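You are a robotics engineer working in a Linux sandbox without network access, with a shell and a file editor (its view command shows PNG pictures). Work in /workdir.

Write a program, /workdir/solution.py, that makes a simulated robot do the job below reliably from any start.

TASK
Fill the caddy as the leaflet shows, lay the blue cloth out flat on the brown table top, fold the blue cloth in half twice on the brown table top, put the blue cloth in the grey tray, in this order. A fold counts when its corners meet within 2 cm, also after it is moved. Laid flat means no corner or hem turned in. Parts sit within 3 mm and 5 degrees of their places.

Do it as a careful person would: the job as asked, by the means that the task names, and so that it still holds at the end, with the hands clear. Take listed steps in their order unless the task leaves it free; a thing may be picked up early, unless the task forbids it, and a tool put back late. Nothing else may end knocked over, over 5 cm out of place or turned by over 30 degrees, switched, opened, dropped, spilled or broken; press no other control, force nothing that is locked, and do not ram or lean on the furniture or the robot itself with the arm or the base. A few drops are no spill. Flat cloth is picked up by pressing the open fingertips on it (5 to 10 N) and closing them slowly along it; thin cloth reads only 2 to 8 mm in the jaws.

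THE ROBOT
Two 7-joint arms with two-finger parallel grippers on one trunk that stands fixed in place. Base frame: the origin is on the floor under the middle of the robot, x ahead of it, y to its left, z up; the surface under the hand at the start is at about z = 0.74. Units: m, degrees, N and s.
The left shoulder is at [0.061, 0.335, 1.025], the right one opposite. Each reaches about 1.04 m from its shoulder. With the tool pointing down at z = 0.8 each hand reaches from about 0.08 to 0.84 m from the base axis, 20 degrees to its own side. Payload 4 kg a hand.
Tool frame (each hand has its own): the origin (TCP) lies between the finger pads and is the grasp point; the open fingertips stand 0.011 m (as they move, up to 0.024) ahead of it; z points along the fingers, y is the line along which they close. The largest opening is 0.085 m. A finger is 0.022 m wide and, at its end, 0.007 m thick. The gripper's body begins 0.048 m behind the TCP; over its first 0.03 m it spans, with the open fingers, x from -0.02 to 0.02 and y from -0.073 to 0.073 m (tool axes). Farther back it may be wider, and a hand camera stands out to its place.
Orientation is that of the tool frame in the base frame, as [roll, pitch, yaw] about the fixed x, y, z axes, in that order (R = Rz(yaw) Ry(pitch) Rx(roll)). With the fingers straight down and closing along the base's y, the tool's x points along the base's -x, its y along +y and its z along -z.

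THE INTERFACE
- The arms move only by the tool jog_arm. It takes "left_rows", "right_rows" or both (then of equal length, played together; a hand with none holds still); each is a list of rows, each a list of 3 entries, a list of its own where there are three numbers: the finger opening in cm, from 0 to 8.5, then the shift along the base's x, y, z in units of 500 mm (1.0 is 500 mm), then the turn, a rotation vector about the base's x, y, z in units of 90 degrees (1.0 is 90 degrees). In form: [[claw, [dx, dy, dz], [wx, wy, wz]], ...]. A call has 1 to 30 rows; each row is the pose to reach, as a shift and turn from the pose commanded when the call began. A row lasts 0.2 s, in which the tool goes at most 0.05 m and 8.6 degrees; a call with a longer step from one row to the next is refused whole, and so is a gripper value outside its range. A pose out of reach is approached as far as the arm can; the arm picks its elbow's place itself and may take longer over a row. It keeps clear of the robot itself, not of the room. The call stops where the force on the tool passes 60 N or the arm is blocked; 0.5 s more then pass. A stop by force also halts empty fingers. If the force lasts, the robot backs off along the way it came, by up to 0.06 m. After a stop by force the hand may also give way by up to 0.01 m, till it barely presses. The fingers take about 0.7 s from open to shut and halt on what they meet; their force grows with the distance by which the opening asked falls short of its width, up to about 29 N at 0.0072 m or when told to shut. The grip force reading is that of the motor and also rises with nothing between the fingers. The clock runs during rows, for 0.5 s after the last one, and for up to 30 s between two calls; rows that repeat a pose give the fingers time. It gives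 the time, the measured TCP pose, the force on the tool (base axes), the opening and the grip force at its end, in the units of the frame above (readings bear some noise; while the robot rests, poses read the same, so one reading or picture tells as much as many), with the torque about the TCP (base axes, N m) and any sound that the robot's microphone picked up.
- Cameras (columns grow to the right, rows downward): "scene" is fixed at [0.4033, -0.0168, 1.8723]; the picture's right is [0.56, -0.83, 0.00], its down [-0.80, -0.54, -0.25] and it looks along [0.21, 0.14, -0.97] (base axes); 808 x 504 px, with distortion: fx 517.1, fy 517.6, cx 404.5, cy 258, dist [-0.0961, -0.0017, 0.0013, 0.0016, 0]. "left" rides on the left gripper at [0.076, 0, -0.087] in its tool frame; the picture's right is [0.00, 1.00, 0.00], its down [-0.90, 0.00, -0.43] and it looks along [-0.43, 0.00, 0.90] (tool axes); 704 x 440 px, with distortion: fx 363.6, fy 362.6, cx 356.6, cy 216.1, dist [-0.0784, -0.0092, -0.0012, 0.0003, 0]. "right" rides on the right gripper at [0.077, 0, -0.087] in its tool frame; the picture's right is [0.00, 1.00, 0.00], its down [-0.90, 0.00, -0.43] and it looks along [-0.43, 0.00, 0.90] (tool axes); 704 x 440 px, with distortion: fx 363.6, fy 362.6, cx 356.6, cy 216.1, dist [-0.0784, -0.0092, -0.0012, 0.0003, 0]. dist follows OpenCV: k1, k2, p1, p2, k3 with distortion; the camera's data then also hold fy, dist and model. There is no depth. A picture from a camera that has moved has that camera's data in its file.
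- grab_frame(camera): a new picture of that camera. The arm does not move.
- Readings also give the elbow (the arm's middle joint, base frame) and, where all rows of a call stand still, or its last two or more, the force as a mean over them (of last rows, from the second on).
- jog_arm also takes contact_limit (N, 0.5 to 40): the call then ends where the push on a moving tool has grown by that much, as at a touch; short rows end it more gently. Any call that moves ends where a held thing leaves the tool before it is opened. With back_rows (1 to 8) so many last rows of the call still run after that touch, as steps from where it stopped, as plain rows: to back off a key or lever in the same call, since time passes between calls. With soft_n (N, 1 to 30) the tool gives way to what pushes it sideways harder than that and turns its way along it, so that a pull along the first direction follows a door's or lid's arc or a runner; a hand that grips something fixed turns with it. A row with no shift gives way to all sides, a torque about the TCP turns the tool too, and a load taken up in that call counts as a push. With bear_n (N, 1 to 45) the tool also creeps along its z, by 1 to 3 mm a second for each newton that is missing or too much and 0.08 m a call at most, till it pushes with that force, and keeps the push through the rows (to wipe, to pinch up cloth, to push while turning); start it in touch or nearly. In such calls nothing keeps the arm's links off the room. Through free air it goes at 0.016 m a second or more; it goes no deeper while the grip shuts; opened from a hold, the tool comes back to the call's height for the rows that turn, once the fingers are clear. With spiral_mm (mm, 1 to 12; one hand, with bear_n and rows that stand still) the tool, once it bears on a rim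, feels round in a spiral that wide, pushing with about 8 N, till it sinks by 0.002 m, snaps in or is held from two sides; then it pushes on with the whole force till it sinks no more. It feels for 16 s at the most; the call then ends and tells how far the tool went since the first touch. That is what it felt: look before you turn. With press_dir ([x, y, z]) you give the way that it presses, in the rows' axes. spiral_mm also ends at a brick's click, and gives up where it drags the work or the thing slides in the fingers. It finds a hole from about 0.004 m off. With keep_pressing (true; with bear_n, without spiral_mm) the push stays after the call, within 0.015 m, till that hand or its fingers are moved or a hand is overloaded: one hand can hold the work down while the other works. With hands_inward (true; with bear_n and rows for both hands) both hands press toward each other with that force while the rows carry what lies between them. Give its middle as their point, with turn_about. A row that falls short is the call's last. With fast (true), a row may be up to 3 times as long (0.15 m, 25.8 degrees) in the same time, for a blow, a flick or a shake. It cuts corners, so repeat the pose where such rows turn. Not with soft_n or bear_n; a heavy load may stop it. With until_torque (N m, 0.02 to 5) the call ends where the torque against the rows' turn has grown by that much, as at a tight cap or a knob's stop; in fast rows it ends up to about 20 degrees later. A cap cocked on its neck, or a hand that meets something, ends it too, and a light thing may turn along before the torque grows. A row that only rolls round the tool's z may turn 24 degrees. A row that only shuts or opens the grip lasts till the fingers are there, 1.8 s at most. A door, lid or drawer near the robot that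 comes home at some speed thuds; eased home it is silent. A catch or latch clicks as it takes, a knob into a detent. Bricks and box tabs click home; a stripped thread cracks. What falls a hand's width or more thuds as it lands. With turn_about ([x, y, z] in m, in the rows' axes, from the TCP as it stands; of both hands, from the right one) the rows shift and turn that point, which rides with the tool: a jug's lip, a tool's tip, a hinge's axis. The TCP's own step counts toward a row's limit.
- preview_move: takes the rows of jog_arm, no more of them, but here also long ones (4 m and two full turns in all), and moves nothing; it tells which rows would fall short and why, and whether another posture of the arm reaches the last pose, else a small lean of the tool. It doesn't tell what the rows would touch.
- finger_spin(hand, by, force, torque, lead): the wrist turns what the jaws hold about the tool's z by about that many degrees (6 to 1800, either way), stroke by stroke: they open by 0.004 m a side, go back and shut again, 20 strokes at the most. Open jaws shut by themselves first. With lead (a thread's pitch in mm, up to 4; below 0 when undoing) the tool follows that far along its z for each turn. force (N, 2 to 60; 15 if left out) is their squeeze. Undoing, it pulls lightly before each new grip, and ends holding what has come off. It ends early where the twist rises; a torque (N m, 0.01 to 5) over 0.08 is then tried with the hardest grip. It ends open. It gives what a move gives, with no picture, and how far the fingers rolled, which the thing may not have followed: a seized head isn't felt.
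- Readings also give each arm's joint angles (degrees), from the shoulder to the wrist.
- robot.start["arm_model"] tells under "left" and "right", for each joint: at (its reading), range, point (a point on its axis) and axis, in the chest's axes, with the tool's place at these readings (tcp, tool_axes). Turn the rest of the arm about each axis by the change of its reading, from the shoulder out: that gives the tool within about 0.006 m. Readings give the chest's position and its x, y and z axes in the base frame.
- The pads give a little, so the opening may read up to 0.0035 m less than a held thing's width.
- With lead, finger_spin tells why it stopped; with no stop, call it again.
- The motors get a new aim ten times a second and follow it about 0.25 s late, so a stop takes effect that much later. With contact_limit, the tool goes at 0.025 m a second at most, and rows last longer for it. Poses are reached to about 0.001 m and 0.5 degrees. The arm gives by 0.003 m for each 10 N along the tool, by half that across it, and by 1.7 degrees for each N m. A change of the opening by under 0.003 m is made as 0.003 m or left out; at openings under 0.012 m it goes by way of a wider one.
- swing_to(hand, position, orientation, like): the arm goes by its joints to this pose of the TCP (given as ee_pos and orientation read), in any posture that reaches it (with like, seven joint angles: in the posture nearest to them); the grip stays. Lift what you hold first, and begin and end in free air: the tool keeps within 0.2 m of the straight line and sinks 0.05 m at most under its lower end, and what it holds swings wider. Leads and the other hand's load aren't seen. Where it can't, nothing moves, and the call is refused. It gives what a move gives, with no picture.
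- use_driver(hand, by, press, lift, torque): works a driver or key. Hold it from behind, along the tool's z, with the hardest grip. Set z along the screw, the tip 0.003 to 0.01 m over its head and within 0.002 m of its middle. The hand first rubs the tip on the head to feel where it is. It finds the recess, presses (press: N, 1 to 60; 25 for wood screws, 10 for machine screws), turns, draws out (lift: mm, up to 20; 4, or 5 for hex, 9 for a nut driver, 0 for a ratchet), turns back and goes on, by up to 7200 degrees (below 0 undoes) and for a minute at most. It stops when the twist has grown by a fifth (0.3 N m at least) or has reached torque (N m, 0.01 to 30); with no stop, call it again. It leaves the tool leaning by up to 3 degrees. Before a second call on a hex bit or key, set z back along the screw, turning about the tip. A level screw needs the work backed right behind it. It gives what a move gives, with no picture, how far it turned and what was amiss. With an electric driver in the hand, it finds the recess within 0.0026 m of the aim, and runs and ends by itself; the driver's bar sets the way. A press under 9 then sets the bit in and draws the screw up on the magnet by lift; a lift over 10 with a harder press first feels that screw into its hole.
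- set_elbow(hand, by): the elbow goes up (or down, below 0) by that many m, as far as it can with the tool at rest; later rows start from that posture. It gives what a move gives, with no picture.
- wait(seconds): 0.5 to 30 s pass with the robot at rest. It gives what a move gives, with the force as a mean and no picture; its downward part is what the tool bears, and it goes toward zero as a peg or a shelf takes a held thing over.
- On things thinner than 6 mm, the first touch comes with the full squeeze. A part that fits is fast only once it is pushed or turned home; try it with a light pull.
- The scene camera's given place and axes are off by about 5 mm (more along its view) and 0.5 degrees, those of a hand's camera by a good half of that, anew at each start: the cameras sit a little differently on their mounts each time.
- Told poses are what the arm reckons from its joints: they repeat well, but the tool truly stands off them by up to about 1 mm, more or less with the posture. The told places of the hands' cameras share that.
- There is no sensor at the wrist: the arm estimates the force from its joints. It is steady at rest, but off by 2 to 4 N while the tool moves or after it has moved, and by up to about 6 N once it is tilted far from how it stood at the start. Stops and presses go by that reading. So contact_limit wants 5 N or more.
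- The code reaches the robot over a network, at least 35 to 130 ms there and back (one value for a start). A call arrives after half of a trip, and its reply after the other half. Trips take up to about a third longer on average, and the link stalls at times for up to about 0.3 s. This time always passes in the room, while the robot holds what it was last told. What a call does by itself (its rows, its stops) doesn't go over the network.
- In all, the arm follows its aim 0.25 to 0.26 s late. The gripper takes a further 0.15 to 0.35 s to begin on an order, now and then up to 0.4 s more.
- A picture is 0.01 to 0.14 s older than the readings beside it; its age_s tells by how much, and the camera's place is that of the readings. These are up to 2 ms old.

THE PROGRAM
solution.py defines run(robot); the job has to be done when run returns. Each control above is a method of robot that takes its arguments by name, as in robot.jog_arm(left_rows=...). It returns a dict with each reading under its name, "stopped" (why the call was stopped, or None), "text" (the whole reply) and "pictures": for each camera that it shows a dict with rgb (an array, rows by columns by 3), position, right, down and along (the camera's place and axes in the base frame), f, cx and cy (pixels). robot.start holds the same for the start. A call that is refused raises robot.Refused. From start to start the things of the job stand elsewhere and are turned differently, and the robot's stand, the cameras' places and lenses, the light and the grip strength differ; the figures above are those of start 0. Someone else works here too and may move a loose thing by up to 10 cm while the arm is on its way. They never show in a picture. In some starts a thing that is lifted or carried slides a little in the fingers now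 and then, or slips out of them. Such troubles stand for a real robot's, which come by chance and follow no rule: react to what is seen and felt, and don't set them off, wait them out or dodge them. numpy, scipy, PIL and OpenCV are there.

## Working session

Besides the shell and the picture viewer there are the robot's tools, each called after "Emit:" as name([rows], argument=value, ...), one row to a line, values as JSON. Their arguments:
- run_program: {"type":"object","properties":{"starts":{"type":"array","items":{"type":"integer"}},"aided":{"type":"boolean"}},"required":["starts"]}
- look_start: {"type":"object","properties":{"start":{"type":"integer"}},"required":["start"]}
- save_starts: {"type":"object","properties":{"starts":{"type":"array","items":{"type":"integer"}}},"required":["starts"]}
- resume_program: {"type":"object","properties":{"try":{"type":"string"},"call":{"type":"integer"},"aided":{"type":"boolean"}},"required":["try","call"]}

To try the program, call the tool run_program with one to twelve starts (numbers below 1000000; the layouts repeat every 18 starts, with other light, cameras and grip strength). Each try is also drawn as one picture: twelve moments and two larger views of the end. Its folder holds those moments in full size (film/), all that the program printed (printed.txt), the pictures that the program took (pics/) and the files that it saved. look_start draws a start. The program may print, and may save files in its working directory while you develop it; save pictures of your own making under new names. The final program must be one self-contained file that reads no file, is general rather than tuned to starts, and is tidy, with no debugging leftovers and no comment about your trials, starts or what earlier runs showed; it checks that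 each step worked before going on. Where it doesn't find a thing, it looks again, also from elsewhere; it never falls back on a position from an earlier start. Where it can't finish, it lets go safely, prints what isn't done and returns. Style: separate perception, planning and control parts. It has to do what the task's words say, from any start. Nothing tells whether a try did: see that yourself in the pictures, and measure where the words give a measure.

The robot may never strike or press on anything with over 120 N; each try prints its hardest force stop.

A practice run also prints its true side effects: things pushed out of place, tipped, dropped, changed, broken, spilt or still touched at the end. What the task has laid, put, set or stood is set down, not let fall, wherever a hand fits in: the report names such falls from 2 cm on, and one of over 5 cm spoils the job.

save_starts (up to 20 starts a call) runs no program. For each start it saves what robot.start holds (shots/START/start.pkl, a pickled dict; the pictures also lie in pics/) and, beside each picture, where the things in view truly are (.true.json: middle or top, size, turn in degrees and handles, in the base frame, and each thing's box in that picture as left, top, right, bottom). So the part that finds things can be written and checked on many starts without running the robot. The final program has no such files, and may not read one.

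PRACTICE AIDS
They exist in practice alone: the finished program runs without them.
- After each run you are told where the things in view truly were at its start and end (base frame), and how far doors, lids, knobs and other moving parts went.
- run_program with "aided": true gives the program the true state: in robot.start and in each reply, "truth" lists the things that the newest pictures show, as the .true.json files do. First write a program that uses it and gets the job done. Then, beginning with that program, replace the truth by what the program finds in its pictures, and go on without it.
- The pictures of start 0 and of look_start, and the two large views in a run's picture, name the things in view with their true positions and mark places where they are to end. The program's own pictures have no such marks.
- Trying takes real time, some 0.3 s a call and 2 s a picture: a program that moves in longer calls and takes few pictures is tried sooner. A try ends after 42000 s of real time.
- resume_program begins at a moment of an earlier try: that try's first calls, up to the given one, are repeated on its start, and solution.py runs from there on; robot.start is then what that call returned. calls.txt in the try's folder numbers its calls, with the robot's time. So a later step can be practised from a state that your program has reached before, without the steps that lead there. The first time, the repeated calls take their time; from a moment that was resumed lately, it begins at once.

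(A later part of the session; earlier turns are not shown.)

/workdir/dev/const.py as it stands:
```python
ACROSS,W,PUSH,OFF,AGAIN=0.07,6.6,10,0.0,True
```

```bash
cd /workdir && cat src/00_head.py src/10_geom.py src/40_reach.py src/44_plan_table.py src/24_table.py
```

```text
"""Fill the cleaning caddy, spread the blue cloth, fold it twice and put it in the grey tray.

Parts: geometry, perception (pictures to places), planning (places to poses),
control (poses to motion) and the job that ties them together.
Units are metres, degrees and newtons in the base frame; jaw openings are in cm.
"""
import itertools
import math
from dataclasses import dataclass, field, replace
from functools import cached_property

import cv2
import numpy as np
from scipy import ndimage
from scipy.optimize import least_squares
from scipy.spatial.transform import Rotation

HANDS = ("left", "right")
SIDE = {"left": 1.0, "right": -1.0}
TABLE = 0.74                # height of the table top
TIP = 0.024                 # nearly shut fingertips stand this far ahead of the TCP
TOUCH = TABLE + TIP         # TCP height at which they meet the table
OPEN = 8.5
SHOULDER = {"left": np.array([0.061, 0.335, 1.025]), "right": np.array([0.061, -0.335, 1.025])}
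UPPER_ARM, FOREARM, HAND_LENGTH = 0.421, 0.314, 0.31
EASY_JOINTS = [-15, 20, 0, 88, 0, 78, -60]
WRIST_TURN = 148.0          # how far the last joint is turned either way
CLOTH = 0.292               # the cloth's side
HEAPED = 0.32               # a cloth that covers less than this share of its size is a heap
CAMERA_IN_TOOL = np.array([0.076, 0.0, -0.087])


class Trouble(Exception):
    """A step that did not work."""


# ---------------------------------------------------------------- geometry

UP = np.array([0, 0, 1.0])
POINTING_DOWN = Rotation.from_euler("xyz", [180, 0, 180], degrees=True)


def norm(v):
    return float(np.linalg.norm(v))


def unit(v):
    v = np.asarray(v, float)
    return v / max(norm(v), 1e-9)


def direction(angle):
    return np.array([math.cos(math.radians(angle)), math.sin(math.radians(angle))])


def bearing(v):
    return math.degrees(math.atan2(v[1], v[0]))


def leftward(v):
    return np.array([-v[1], v[0]])


def nearest_angle(angle, to, period=360.0):
    return to + (angle - to + period / 2) % period - period / 2


def at(xy, z):
    xy = np.asarray(xy, float)[..., :2]
    return np.concatenate([xy, np.full(xy.shape[:-1] + (1,), z)], -1)


def ramp(values, low, high):
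    """0 at low, 1 at high, and no more or less beyond them."""
    return np.clip((values - low) / (high - low), 0, 1)


@dataclass(frozen=True, eq=False)
class Placed:
    """Something flat and level: its middle and the bearing of its own x."""
    xy: np.ndarray
    yaw: float

    def point(self, local):
        return self.xy + self.way(local)

    def way(self, local):
        return np.asarray(local, float) @ np.array([direction(self.yaw), direction(self.yaw + 90)])

    def local(self, xy):
        return (np.asarray(xy, float) - self.xy) @ np.array([direction(self.yaw), direction(self.yaw + 90)]).T


@dataclass(frozen=True, eq=False)
class Pose:
    """A tool pose. yaw is the way the hand's camera looks, and is not wrapped;
    lean is the way and the angle by which the fingers swing out from straight down."""
    pos: np.ndarray
    yaw: float
    lean: tuple = (0.0, 0.0)

    @property
    def rotation(self):
        swing = Rotation.from_rotvec([self.lean[1], -self.lean[0], 0.0], degrees=True)
        return swing * Rotation.from_euler("z", self.yaw, degrees=True) * POINTING_DOWN

    @property
    def xy(self):
        return self.pos[:2]

    def at_height(self, z):
        return replace(self, pos=at(self.pos, z))

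    def shifted(self, by):
        return replace(self, pos=self.pos + np.pad(np.asarray(by, float), (0, 3 - len(by))))

    def toward(self, other, share):
        lean = np.add(self.lean, share * np.subtract(other.lean, self.lean))
        return Pose(self.pos + share * (other.pos - self.pos), self.yaw + share * (other.yaw - self.yaw), tuple(lean))

    def turn_to(self, other):
        return math.hypot(other.yaw - self.yaw, norm(np.subtract(other.lean, self.lean)))


def pose_of(pos, rotation, yaw_near):
    along = rotation.apply([0, 0, 1.0])
    lean = unit(along[:2]) * math.degrees(math.acos(min(1.0, -along[2])))
    rest = Pose(pos, 0.0, tuple(lean)).rotation.inv() * rotation
    return Pose(np.array(pos, float), nearest_angle(-rest.as_rotvec(degrees=True)[2], yaw_near), tuple(lean))


# ---------------------------------------------------------------- planning: reach and clearance

# Balls (tool frame, radius) that wrap the knuckles, the camera, the gripper's body and the wrist.
HAND_BALLS = np.array([[0, -0.04, -0.04, 0.022], [0, 0.04, -0.04, 0.022], [0.08, -0.028, -0.1, 0.024],
                       [0.08, 0.028, -0.1, 0.024], [0, 0, -0.1, 0.046], [0, 0, -0.2, 0.048], [0, 0, -0.3, 0.052]])


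def free_yaw(hand, xy):
    """The yaw at which the last wrist joint stands in the middle of its range."""
    return bearing(np.asarray(xy)[:2] - SHOULDER[hand][:2]) - 180.0


def reach_margin(hand, pose):
    """Roughly how far (m) the pose lies inside what the arm can do with its elbow up and ahead."""
    along = pose.rotation.apply([0, 0, 1.0])
    wrist = pose.pos - HAND_LENGTH * along - SHOULDER[hand]
    span = norm(wrist)
    if not 0.26 < span < 0.71:
        return min(span - 0.26, 0.71 - span)
    out = wrist / span
    up = unit(np.array([0, 0, 1.0]) - out[2] * out)
    ahead = (UPPER_ARM ** 2 - FOREARM ** 2 + span ** 2) / (2 * span)
    elbow = ahead * out + math.sqrt(UPPER_ARM ** 2 - ahead ** 2) * up
    bend = math.degrees(math.acos(np.clip(unit(wrist - elbow) @ along, -1, 1)))
    return min(span - 0.26, 0.71 - span, (112 - bend) * 0.003, elbow[:2] @ unit(wrist[:2]) - 0.09)


def within_reach(hand, pose):
    """The pose, leant away from the shoulder or toward it as far as the arm needs."""
    outward = unit(pose.xy - SHOULDER[hand][:2])
    best = (-math.inf, pose)
    for extra in sorted(range(-24, 42), key=abs):
        leant = replace(pose, lean=tuple(np.add(pose.lean, extra * outward)))
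        margin = reach_margin(hand, leant)
        if margin > 0:
            return leant
        best = max(best, (margin, leant), key=lambda option: option[0])
    return best[1]


def turned_pose(hand, pos, yaw):
    """Fingers down at pos, turned toward this yaw as far as the wrist goes."""
    middle = free_yaw(hand, pos)
    return within_reach(hand, Pose(np.array(pos, float), float(np.clip(yaw, middle - WRIST_TURN, middle + WRIST_TURN))))


def tool_pose(hand, pos, yaw, period=360.0):
    """As turned_pose, for a yaw that may be reached either way round."""
    return turned_pose(hand, pos, nearest_angle(yaw, free_yaw(hand, pos), period))


def hand_balls(pose):
    return pose.pos + pose.rotation.apply(HAND_BALLS[:, :3]), HAND_BALLS[:, 3]


def gap_between_hands(one, other):
    (a, radii), (b, _) = hand_balls(one), hand_balls(other)
    return float((np.linalg.norm(a[:, None] - b, axis=2) - radii[:, None] - radii).min())


def kept_apart(poses, least=0.26):
    """The poses, moved apart if need be, so that two hands can turn without their cameras meeting."""
    span = poses["left"].xy - poses["right"].xy if len(poses) == 2 else [least, 0]
    extra = max(0.0, least - norm(span)) / 2 * unit(span)
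    return {h: turned_pose(h, pose.shifted(SIDE[h] * extra).pos, pose.yaw) if extra.any() else pose for h, pose in poses.items()}


def travel_paths(starts, goals, over):
    """Up to the height over, across and down to the goals."""
    rise, arrive = ({h: within_reach(h, p.at_height(over)) if over > p.pos[2] else p for h, p in poses.items()}
                    for poses in (starts, goals))
    halfway = {h: rise[h].toward(arrive[h], 0.5) for h in goals}
    halfway = {h: turned_pose(h, p.pos, p.yaw) for h, p in halfway.items()}
    return {h: [stage[h] for stage in (rise, kept_apart(rise), kept_apart(halfway), kept_apart(arrive), arrive, goals)] for h in goals}


def gap_to_posts(pose, jaws, posts):
    """How near the hand comes to upright posts (x, y, radius, top)."""
    if not len(posts):
        return math.inf
    posts = np.asarray(posts, float)
    fingers = np.array([[0, side * (jaws / 200 + 0.005), z] for side in (-1, 1) for z in (0.01, -0.015)])
    knuckles = np.array([[0, side * (jaws / 200 + 0.012), -0.04] for side in (-1, 1)])
    centres = pose.pos + pose.rotation.apply(np.vstack([fingers, knuckles, HAND_BALLS[:, :3]]))
    radii = np.r_[[0.012] * 4, [0.02] * 2, HAND_BALLS[:, 3]]
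    beside = np.linalg.norm(centres[:, None, :2] - posts[:, :2], axis=2) - posts[:, 2]
    above = np.maximum(centres[:, 2:] - posts[:, 3], 0)
    return float((np.hypot(np.maximum(beside, 0), above) - radii[:, None]).min())


# ---------------------------------------------------------------- planning: room on the table

SURVEYS = ((0.53, (0.56, 0.34, 0.12)), (0.45, (0.14, 0.3, 0.46, 0.62)), (0.62, (0.52, 0.38, 0.24, 0.12)))
RESTING = {h: tool_pose(h, [0.45, 0.38 * SIDE[h], 1.05], -180 + 60 * SIDE[h]) for h in HANDS}
WORK_DEPTH = 0.345


@dataclass(frozen=True)
class WorkArea:
    """The bare stretch of table on which the cloth is worked."""
    near: float
    right: float
    left: float

    def middle(self, width):
        """Where to lay a cloth of this width, with room for the hands beside it."""
        low, high = self.right + width / 2 + 0.045, self.left - width / 2 - 0.1
        return np.array([self.near + 0.155, np.clip(0.0, low, high) if low < high else (2 * low + high) / 3])


def obstacles(bare, grid, caddy, tray, cloth):
    """The cells that are not free, once the tray and the cloth are left out."""
    taken = (bare < 1) & (np.abs(tray.local(grid.xy)).max(2) > TRAY / 2 + 0.022)
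    under_cloth = np.zeros(grid.shape, np.uint8)
    cv2.fillPoly(under_cloth, [np.int32((cloth.outline - grid.low) / grid.pitch)[:, ::-1]], 1)
    taken &= ndimage.distance_transform_edt(under_cloth == 0) * grid.pitch > 0.03
    labels, _ = ndimage.label(taken)
    taken &= np.bincount(labels.ravel())[labels] >= 4
    return taken | np.all(np.abs(caddy.local(grid.xy)) < CADDY_SIZE / 2, 2)


def plan_work_area(taken, grid, edge):
    """The widest free strip along the table's near edge."""
    near = max(edge + 0.022, 0.33)
    x, y = grid.xy[:, 0, 0], grid.xy[0, :, 1]
    free = largest_patch(~taken[(x > near + 0.005) & (x < near + CLOTH + 0.03)].any(0))
    return WorkArea(near, float(y[free].min()), float(y[free].max()))


def plan_parking(taken, grid, area, tray):
    """A place for the tray beyond the work area, with the most room round it and near its own."""
    x = area.near + WORK_DEPTH + TRAY / 2
    room = ndimage.distance_transform_cdt(~taken, "chessboard")[round((x - grid.low[0]) / grid.pitch)] * grid.pitch
    y = grid.xy[0, :, 1]
    return Placed(np.array([x, y[np.argmax(np.minimum(room, TRAY / 2 + 0.04) - 0.15 * np.abs(y - tray.xy[1]))]]), 0.0)


def toward_home(parked, home, cloth):
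    """The place nearest its own to which the tray slides without meeting the cloth."""
    place = parked
    for share in np.linspace(0, 1, 21):
        trial = Placed(parked.xy + share * (home.xy - parked.xy), parked.yaw + share * nearest_angle(home.yaw - parked.yaw, 0, 90))
        if np.abs(trial.local(cloth.outline)).max(1).min() < TRAY / 2 + 0.028:
            break
        place = trial
    return place


def free_spot(bare, grid, near, room=0.075):
    """A bare place with this much room round it, as close to near as there is one."""
    clearance = np.minimum(ndimage.distance_transform_edt(bare > 0) * grid.pitch, room)
    best = np.argmax(clearance - 0.1 * np.linalg.norm(grid.xy - near, axis=2))
    return grid.xy.reshape(-1, 2)[best]


def rim_pose(tray):
    """The right hand astride the middle of the tray's near rim."""
    return tool_pose("right", at(tray.point([-TRAY / 2 + 0.002, 0]), TRAY_RIM + 0.009), tray.yaw - 270)


def tray_view_poses(tray):
    x = min(tray.xy[0] - 0.04, 0.62)
    return [tool_pose("right", [x, tray.xy[1] + aside, 1.07], yaw) for aside, yaw in ((0.1, -90), (-0.1, -270))]


# ---------------------------------------------------------------- perception: the table and the tray

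TABLE_GRID = Grid([0.2, -0.66], [1.0, 0.78], 0.003)
TRAY = 0.215                # the tray's side
TRAY_FLOOR, TRAY_RIM = TABLE + 0.004, TABLE + 0.024


def bare_pixels(view):
    """Where the picture shows the brown top, whose sheen changes slowly from place to place."""
    def brownish(tones, limits):
        return np.all(np.abs(tones - [-0.05, 0, 0]) < limits, 2)

    bare = brownish(view.tones, [0.4, 0.09, 0.13])
    for _ in range(3):
        weight = cv2.blur(np.float32(bare), (61, 61))[..., None]
        sheen = cv2.blur(view.tones * bare[..., None], (61, 61)) / (weight + 0.02) * [0.5, 1, 1]
        bare = brownish(view.tones - sheen, [0.4, 0.075, 0.11]) & brownish(view.tones, [0.52, 0.165, 0.24])
    return bare


def bare_table(views, grid, z=TABLE):
    """1 where any view sees the bare top, -1 where none does, and 0 where none looks."""
    seen = np.array([view.seen(bare_pixels(view), grid.level(z)) for view in views])
    return np.where((seen > 0.5).any(0), 1, np.where(np.isnan(seen).all(0), 0, -1))


def near_edge(bare, grid):
    """The x at which the table begins."""
    ahead = np.abs(grid.xy[0, :, 1]) < 0.45
    share = ndimage.minimum_filter1d((bare[:, ahead] > 0).mean(1), 9, origin=-4)
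    return float(grid.xy[np.argmax(share > 0.62), 0, 0])


def find_tray(views, grid):
    """The tray within this raster, or None. It hides a square of the table, and is grey."""
    def pattern(x, y):
        outside = np.maximum(np.abs(x), np.abs(y)) - TRAY / 2
        return np.where(outside < 0, outside > -0.025, np.where(outside < 0.02, -1, 0))

    grey = mean_of(np.array([view.seen((np.abs(view.tones[..., 1] + view.tones[..., 2] + 0.5) < 0.4), grid.level(TRAY_FLOOR))
                             for view in views]))
    evidence = -bare_table(views, grid, TRAY_RIM - 0.002)
    evidence = np.where(evidence > 0, ndimage.maximum_filter(grey, 9) > 0.5, evidence)
    score, xy, yaw = best_match(grid, evidence, pattern, 0.18, range(-45, 45, 2))
    return Placed(xy, yaw) if score > 0.66 else None
```

```bash
cd /workdir; cat dev/mk.sh dev/v.sh dev/last.sh; ls dev runs | head -200
```

```text
#!/bin/sh
# mk.sh NAME... : dev build
cd /workdir; F=""; for n in "$@"; do F="$F dev/$n.py"; done
cat src/*.py dev/hook.py dev/xl.py $F dev/tail.py > solution.py; python3 dev/names.py solution.py
#!/bin/sh
# v.sh 'python constants' names...
cd /workdir; echo "$1" > dev/const.py; shift; sh dev/mk.sh h0 r0 i7 const "$@"
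#!/bin/sh
cd /workdir; for d in $(ls -d runs/* | tail -$1); do echo $d; grep -v "^mount" $d/log.txt | tail -n +2 | sed 's/ d\[.*sw\[[0-9,]*\]//; s/ t[0-9]* rt[0-9]*//; s/ l:\[[-0-9,]*\]/ l/' | cut -c1-200; done; date
dev:
const.py
e1.py
e10.py
e11.py
e12.py
e13.py
e2.py
e3.py
e4.py
e5.py
e6.py
e7.py
e8.py
e9.py
ex.sh
explib.py
f1.py
f2.py
f3.py
f4.py
g1.py
g2.py
g3.py
g4.py
g5.py
g6.py
g7.py
h0.py
h1.py
hook.py
i1.py
i2.py
i5.py
i6.py
i7.py
j1.py
j2.py
j3.py
last.sh
lib.py
m.py
mk.sh
mock.py
mont.py
names.py
o.py
passes.py
r0.py
show.py
sub.py
sum.py
t10.py
t11.py
t12.py
t13.py
t14.py
t15.py
t16.py
t17.py
t18.py
t19.py
t20.py
t21.py
t22.py
t23.py
t24.py
t25.py
t26.py
t27.py
t28.py
t29.py
t3.py
t30.py
t31.py
t32.py
t33.py
t4.py
t5.py
t6.py
t7.py
t8.py
t9.py
t_cal.py
t_cal2.py
tail.py
v.sh
vis.py
x2.py
xl.py
zc.py

runs:
002_start0
003_start16
004_start1
004_start10
004_start13
004_start14
004_start17
004_start2
004_start3
004_start4
004_start5
004_start7
004_start8
004_start9
005_start1
005_start10
005_start13
005_start17
005_start4
005_start8
006_start17
007_start17
008_start17
009_start17
010_start17
011_start17
012_start17
013_start17
014_start17
015_start17
016_start1
016_start10
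016_start14
016_start3
016_start7
016_start9
017_start18
017_start20
017_start22
017_start23
017_start24
017_start26
017_start29
017_start30
017_start31
017_start33
017_start34
017_start35
018_start36
018_start39
018_start43
018_start45
018_start47
018_start52
019_start36
019_start52
020_start36
021_start17
022_start17
023_start17
024_start17
025_start17
026_start17
027_start17
028_start17
029_start17
030_start17
031_start17
032_start17
033_start54
033_start55
033_start56
033_start57
033_start58
033_start59
033_start60
033_start61
033_start62
033_start63
033_start64
033_start65
034_start60
035_start65
036_start65
037_start66
037_start67
037_start68
037_start69
037_start70
037_start71
037_start72
037_start73
037_start74
037_start75
037_start76
037_start77
038_start69
039_start69
040_start78
040_start79
040_start80
040_start81
040_start82
040_start83
040_start84
040_start85
040_start86
```

```bash
cd /workdir && cat dev/hook.py dev/h0.py dev/h1.py dev/tail.py dev/xl.py; cat dev/sum.py
```

```text
# ================= dev hooks
import pickle, time
def log(*a):
    with open('log.txt','a') as f: f.write(' '.join(map(str,a))+'\n')
class Spy:
    def __init__(s,robot):
        s.r=robot; s.start=robot.start; s.Refused=robot.Refused; s.T={}; s.n=0; s.t0=time.time(); s.last=robot.start; s.upd(robot.start); s.k=0
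    def upd(s,r):
        for t in r.get('truth',[]): s.T[t['name']]=t
    def __getattr__(s,name):
        def call(**kw):
            r=getattr(s.r,name)(**kw); s.n+=1; s.upd(r)
            if 'left_ee_pos' in r: s.last=r
            if name=='grab_frame':
                import sys; f=sys._getframe(1); names=[]
                while f and len(names)<4:
                    if f.f_code.co_name not in('picture','<listcomp>','<dictcomp>','g'): names.append(f.f_code.co_name)
                    f=f.f_back
                cam=kw['camera']; s.k+=1; tag=names[1] if names[0]=='look' and len(names)>1 else names[0]
                pickle.dump((r['pictures'][cam],dict(s.T),{k:v for k,v in s.last.items() if k not in('pictures','truth')}),open(f'p{s.n:03d}{cam[0]}_{tag}.pkl','wb'))
            elif r.get('stopped') and 'as much as was asked' not in r['stopped']: log('  STOP',s.n,str(r['stopped'])[:110])
            return r
        return call
    def say(s,tag,hs=HANDS,cloth=True):
        L=s.last; t=s.T.get('blue cloth')
        log(tag,f"#{s.n} t{L['t']:.0f} rt{time.time()-s.t0:.0f}",*[f"|{h[0]} {(np.array(L[h+'_ee_pos'])*1000).round().astype(int).tolist()} F{np.round(L[h+'_force']).astype(int).tolist()} o{L[h+'_opening']*1000:.1f}".replace(', ',',') for h in hs],
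            *([str((np.array(t['own_corners'])*1000-[0,0,740]).round().astype(int).tolist()).replace(' ',''),t.get('lies_open')] if t and cloth else []))
def trace(cls,name,hs=HANDS,cloth=True):
    f=getattr(cls,name)
    def g(self,*a,**k):
        try: r=f(self,*a,**k)
        except Trouble as e: SPY.say(name+' TROUBLE '+str(e),hs,cloth); raise
        SPY.say(name+(' -> '+str(np.round(r,3)) if isinstance(r,(float,bool,np.bool_)) else ''),hs,cloth); return r
    setattr(cls,name,g)
_print=print
def print(*a): log('PRINT',*a)
def _wrap_survey(f):
    def survey(self,*a,**k):
        had={h:self.mounts[h] is None for h in HANDS}; r=f(self,*a,**k)
        for h in HANDS:
            if had[h] and self.mounts[h] is not None: log('mount',h,(self.mounts[h]*1000).round(2))
        return r
    return survey
Eyes.survey=_wrap_survey(Eyes.survey)
def spyfn(name,fmt):
    f=globals()[name]
    def g(*a,**k):
        r=f(*a,**k); log('  ',name,fmt(r,*a)); return r
    globals()[name]=g
def diag():
    c=corners(); return f"D{norm(c[0]-c[2])*1e3:.0f},{norm(c[1]-c[3])*1e3:.0f} S{[round(norm(c[k]-c[k-3])*1e3) for k in range(4)]}".replace(', ',',')
def metrics(c): return f"sh {c.share:.2f}"+(f" L{(c.lengths*1e3).round().astype(int).tolist()} d{(c.diagonals*1e3).round().astype(int).tolist()} g{[(round(k.gap*1e3),round(k.angle)) for k in c.corners]} sw{[round(c.swerve(*s)*1e3) for s in c.sides]}".replace(', ',',') if all(k.gap<.04 and abs(k.angle-90)<32 for k in c.corners) else '')
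_look=ClothHands.look
def look(self):
    c=_look(self); SPY.say('LOOK '+metrics(c)+' '+(diag() if c.share>.8 else pairs()),[]); return c
ClothHands.look=look
def rel(h):
    c=corners(); p=arms.pose(h); d=np.linalg.norm(c-p.pos,axis=1); k=int(np.argmin(d))
    if d[k]>.09: return f"{h[0]}:{[round(p.rotation.inv().apply(q-p.pos)[1]*1e3) for q in c]}o{arms.opening(h)*1e3:.1f}".replace(' ','')
    return f"{h[0]}:c{k}{(p.rotation.inv().apply(c[k]-p.pos)*1e3).round().astype(int).tolist()}o{arms.opening(h)*1e3:.1f}y{p.yaw:.0f}".replace(' ','')
def after(cls,name,pics=False):
    f=getattr(cls,name)
    def g(self,*a,**k):
        r=f(self,*a,**k); hs=[h for h in HANDS if arms.jaws[h]==0 and arms.pose(h).pos[2]<1.045]
        log(' ',name,f'#{SPY.n}',f'{r:.3f}' if isinstance(r,float) else '',*[rel(h) for h in hs],pairs())
        if pics: snap(hs)
        return r
    setattr(cls,name,g)
after(ClothHands,'take',True); after(ClothHands,'stretch'); after(ClothHands,'lay',True)
spyfn('plan_work_area',lambda r,*a:r); spyfn('plan_pull',lambda r,e,by,p:f'{by*1e3:.0f}')
_job=do_job
def do_job(a,e,to_do):
    global arms,eyes; arms,eyes=a,e; _job(a,e,to_do); SPY.say('END '+pairs(),[])
_real=run
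def run(robot):
    global SPY; SPY=Spy(robot); _real(SPY)
MOST=7
def metrics(c): return f"share {c.share:.2f}"+(' TRI' if c.triangle else '')+(f" L{(c.lengths*1e3).round().astype(int).tolist()} g{[(round(k.gap*1e3),round(k.angle)) for k in c.corners]} sw{[round(c.swerve(*s)*1e3) for s in c.sides]}".replace(' ','').replace(']','] ') if all(k.gap<.04 and abs(k.angle-90)<25 for k in c.corners) else '')
_look=ClothHands.look
def look(self): c=_look(self); SPY.say('LOOK '+metrics(c)+' '+pairs(),[]); return c
ClothHands.look=look
def rel(h):
    c=corners(); p=arms.pose(h); d=np.linalg.norm(c-p.pos,axis=1); k=int(np.argmin(d))
    return f"{h[0]}:c{k}{(p.rotation.inv().apply(c[k]-p.pos)*1e3).round().astype(int).tolist()}o{arms.opening(h)*1e3:.1f}y{p.yaw:.0f}".replace(' ','')
def after(cls,name,pics=False):
    f=getattr(cls,name)
    def g(self,*a,**k):
        r=f(self,*a,**k); hs=[h for h in HANDS if arms.jaws[h]==0]
        log(' ',name,f'#{SPY.n}',f'{r:.3f}' if isinstance(r,float) else '',*[rel(h) for h in hs],pairs())
        if pics: snap(hs)
        return r
    setattr(cls,name,g)
after(ClothHands,'take',True); after(ClothHands,'stretch'); after(ClothHands,'lay',True)
def setup(robot,with_caddy=True):
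    begin(robot); arms.jaws={h:OPEN for h in HANDS}
    views=eyes.survey(); arms.travel({'right':RESTING['right']})
    work=CaddyWork(arms,eyes)
    if with_caddy: work.fill(views); views=eyes.survey(); SPY.say('caddy done',[],False)
    else: work.scan(views)
    tray=TrayWork(arms,eyes,views); bare=bare_table(views,TABLE_GRID); c=find_heap(views,TABLE_GRID)
    cloth=find_cloth(views,c); taken=obstacles(bare,TABLE_GRID,work.caddy,tray.place,cloth); area=plan_work_area(taken,TABLE_GRID,near_edge(bare,TABLE_GRID))
    log(area); tray.slide_to(plan_parking(taken,TABLE_GRID,area,tray.place))
    return ClothHands(arms,eyes,area,c),work.posts()+caddy_posts(work.caddy),tray
def run(robot):
    v=int(abs(robot.start['left_ee_pos'][0])*1e4+abs(robot.start['right_ee_pos'][1])*1e4)%4; log('variant first',['two','one'][v%2],'release',['slide','plain'][v//2])
    hands,posts,tray=setup(robot); S=Spreading(hands,posts); S.poor=3*(v%2)
    if v//2: S.finish=lambda hold,way: hands.release(HANDS,3.0)
    try: cloth=S.lay_flat()
    except Trouble as e:
        log('NOT FLAT',e); cloth=hands.look()
        if cloth.share<.9: return
    F=Folding(hands,tray); cloth=F.first(cloth); cloth=F.second(cloth); F.into_tray(cloth); tray.slide_to(tray.home); SPY.say('END '+pairs(),[])
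_run=run
def run(robot):
    try: _run(robot)
    except Exception:
        import traceback; log(traceback.format_exc()[-900:])
arms=eyes=None
def corners(): return np.array(SPY.T['blue cloth']['own_corners'])
def pairs():
    c=corners(); return ' '.join(f'{i}{j}:{norm(c[i]-c[j])*1e3:.0f}' for i,j in itertools.combinations(range(4),2) if norm(c[i]-c[j])<0.08)
def begin(robot):
    global SPY,arms,eyes; SPY=Spy(robot); arms=Arms(SPY); eyes=Eyes(arms); return arms,eyes
def look(tag='look',z=1.06):
    c=SPY.T['blue cloth']['centre']; arms.travel({h:tool_pose(h,[c[0],c[1]+SIDE[h]*.13,z],-90*SIDE[h]) for h in HANDS},OPEN,over=0.9)
    for h in HANDS: eyes.look(h)
    SPY.say('LOOK '+tag+' '+pairs(),[])
def snap(hs=HANDS):
    for h in hs: eyes.look(h)
def press_pinch(P,w,push,steps=2,lift=0.015):
    arms.follow({h:[p.at_height(TOUCH+0.003)] for h,p in P.items()},step=0.015)
    arms.bear({h:[w,w,w]+list(np.linspace(w,0,steps+1)[1:]) for h in P},push); SPY.say('shut',list(P),False)
    arms.follow({h:[arms.pose(h).shifted([0,0,lift])] for h in P}); SPY.say('pinched',list(P))
def lay(H,end,way,across,wd,yaws,lean=0,step=.02):
    def pp(back,z): return {h:Pose(at(end-way*back+SIDE[h]*wd/2*across,TOUCH+z),yaws[h],tuple(-SIDE[h]*lean*across)) for h in HANDS}
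    st=[pp(H+.08,H+.02),pp(H+.05,H-.005),pp(H-.01,H-.035),pp(.03,.022),pp(0,.004)]
    arms.go({h:[st[0][h]] for h in HANDS},step=0.03); SPY.say('hang')
    arms.go({h:[s[h] for s in st[1:]] for h in HANDS},step=step); SPY.say('laid '+pairs())
def release(w=1.5):
    arms.set_jaws(HANDS,w); arms.go({h:[arms.pose(h).shifted([0,0,.05])] for h in HANDS},step=.025); SPY.say('released '+pairs())
def skew(tag,ps=((0,2),(0,3))):
    c=corners()[:,:2]; a,b=arms.pose('left'),arms.pose('right'); u=unit(a.xy-b.xy); v=leftward(u); L=np.column_stack([(c-b.xy)@u,np.abs((c-b.xy)@v)])*1e3
    log('   SKEW',tag,[(L[i]-L[j]).round().astype(int).tolist() for i,j in ps],'tq',[np.round(SPY.last[h+'_torque'],2).tolist() for h in HANDS])
def pinch2(P,w,push,steps=4,slide=None,lift=0.012,pre=3):
    """slide: hand -> xy shift over the closing"""
    arms.follow({h:[p.at_height(TOUCH+0.003)] for h,p in P.items()},step=0.015)
    ops=[w]*pre+list(np.linspace(w,0,steps+1)[1:]); sh=[0]*pre+list(np.linspace(0,1,steps+1)[1:]); slide=slide or {}
    arms.jog({h:[(arms.pose(h).shifted([0.00015*(k%2)]).shifted(f*np.array(slide.get(h,(0,0)))),o) for k,(o,f) in enumerate(zip(ops,sh))] for h in P},bear_n=push); SPY.say('shut',list(P),False)
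    if lift: arms.follow({h:[arms.pose(h).shifted([0,0,lift])] for h in P}); SPY.say('pinched',list(P))
def iron(sw,pin_xy,a,b,gap=.0035,step=.012):
    pn='left' if sw=='right' else 'right'; u=unit(np.subtract(b,a)); best=None
    for y1 in (90,-90):
        for y2 in range(0,360,30):
            S=tool_pose(sw,at(a,TOUCH),bearing(u)+y1); Pn=tool_pose(pn,at(pin_xy,TOUCH),y2)
            sc=min(gap_between_hands(S,Pn),.04)-abs(nearest_angle(S.yaw-bearing(u)-y1,0))/200-(abs(S.yaw-free_yaw(sw,a))+abs(Pn.yaw-free_yaw(pn,pin_xy)))/20000
            if best is None or sc>best[0]: best=(sc,S,Pn)
    _,S,Pn=best
    arms.travel({sw:S.at_height(.79),pn:Pn.at_height(.79)},0.0,over=.84)
    arms.follow({sw:[S.at_height(TOUCH+.004)],pn:[Pn.at_height(TOUCH+.002)]},step=.015)
    arms.jog({pn:[(arms.pose(pn),0.0)]*3},bear_n=14,keep_pressing=True); SPY.say('pin',HANDS,False)
    p=arms.pose(sw).at_height(TOUCH+gap); arms.follow({sw:[p,p.shifted(np.subtract(b,a)*.65)]},step=step); SPY.say('half')
    arms.follow({sw:[p.shifted(np.subtract(b,a))]},step=step); SPY.say('swiped')
    arms.go({h:[arms.pose(h).shifted([0,0,.04])] for h in HANDS})
def pin_and(sw,pin_xy,a,u):
    pn='left' if sw=='right' else 'right'; best=None
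    for y1 in (90,-90):
        for y2 in range(0,360,30):
            S=tool_pose(sw,at(a,TOUCH),bearing(u)+y1); Pn=tool_pose(pn,at(pin_xy,TOUCH),y2)
            sc=min(gap_between_hands(S,Pn),.04)-abs(nearest_angle(S.yaw-bearing(u)-y1,0))/200-(abs(S.yaw-free_yaw(sw,a))+abs(Pn.yaw-free_yaw(pn,pin_xy)))/20000
            if best is None or sc>best[0]: best=(sc,S,Pn)
    _,S,Pn=best
    arms.travel({sw:S.at_height(.79),pn:Pn.at_height(.79)},0.0,over=.84)
    arms.follow({sw:[S.at_height(TOUCH+.008)],pn:[Pn.at_height(TOUCH+.002)]},step=.015)
    arms.jog({pn:[(arms.pose(pn),0.0)]*3},bear_n=10,keep_pressing=True); return S
import sys,re,glob
for d in sorted(glob.glob(f'runs/{sys.argv[1]}_start*'),key=lambda d:int(d.split('start')[1])):
    L=open(d+'/log.txt').read().split('\n'); out=[]; on=False
    for l in L:
        m=re.match(r'LOOK sh (\S+)',l)
        if m:
            p=[int(x) for x in re.findall(r' \d\d:(\d+)',l)]
            out.append(f"{m[1][1:] if m[1][0]=='0' else m[1]}"+(f"<{max(p)}{'' if len(p) in(2,6) else '+'}>" if p and on else ''))
        elif l.startswith('  take'):
            o=re.findall(r'o(\d+\.\d)',l)
            if 'l:[' in l or 'r:[' in l: on=on or len(out)>1 and float(re.match(r'[\d.]+',out[-1])[0])>.9
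            out.append('T'+'/'.join(o) if on else 't')
        elif 'plan_pull' in l: out.append('p')
        elif l.startswith('FOLD2'): out.append('\n      F2-'+l.split()[1])
        elif l.startswith('SCOOP'): out[-1]+=l[6:l.index(')')+1].replace(' ','').replace('0.0','')
        elif l.startswith(('PRINT','  STOP')): out.append('['+l.strip()[:70]+']')
        elif l.startswith('END'): out.append(l[:l.index('#')])
    print(d[-2:] if d[-3]=='t' else d[-3:],' '.join(out))
```

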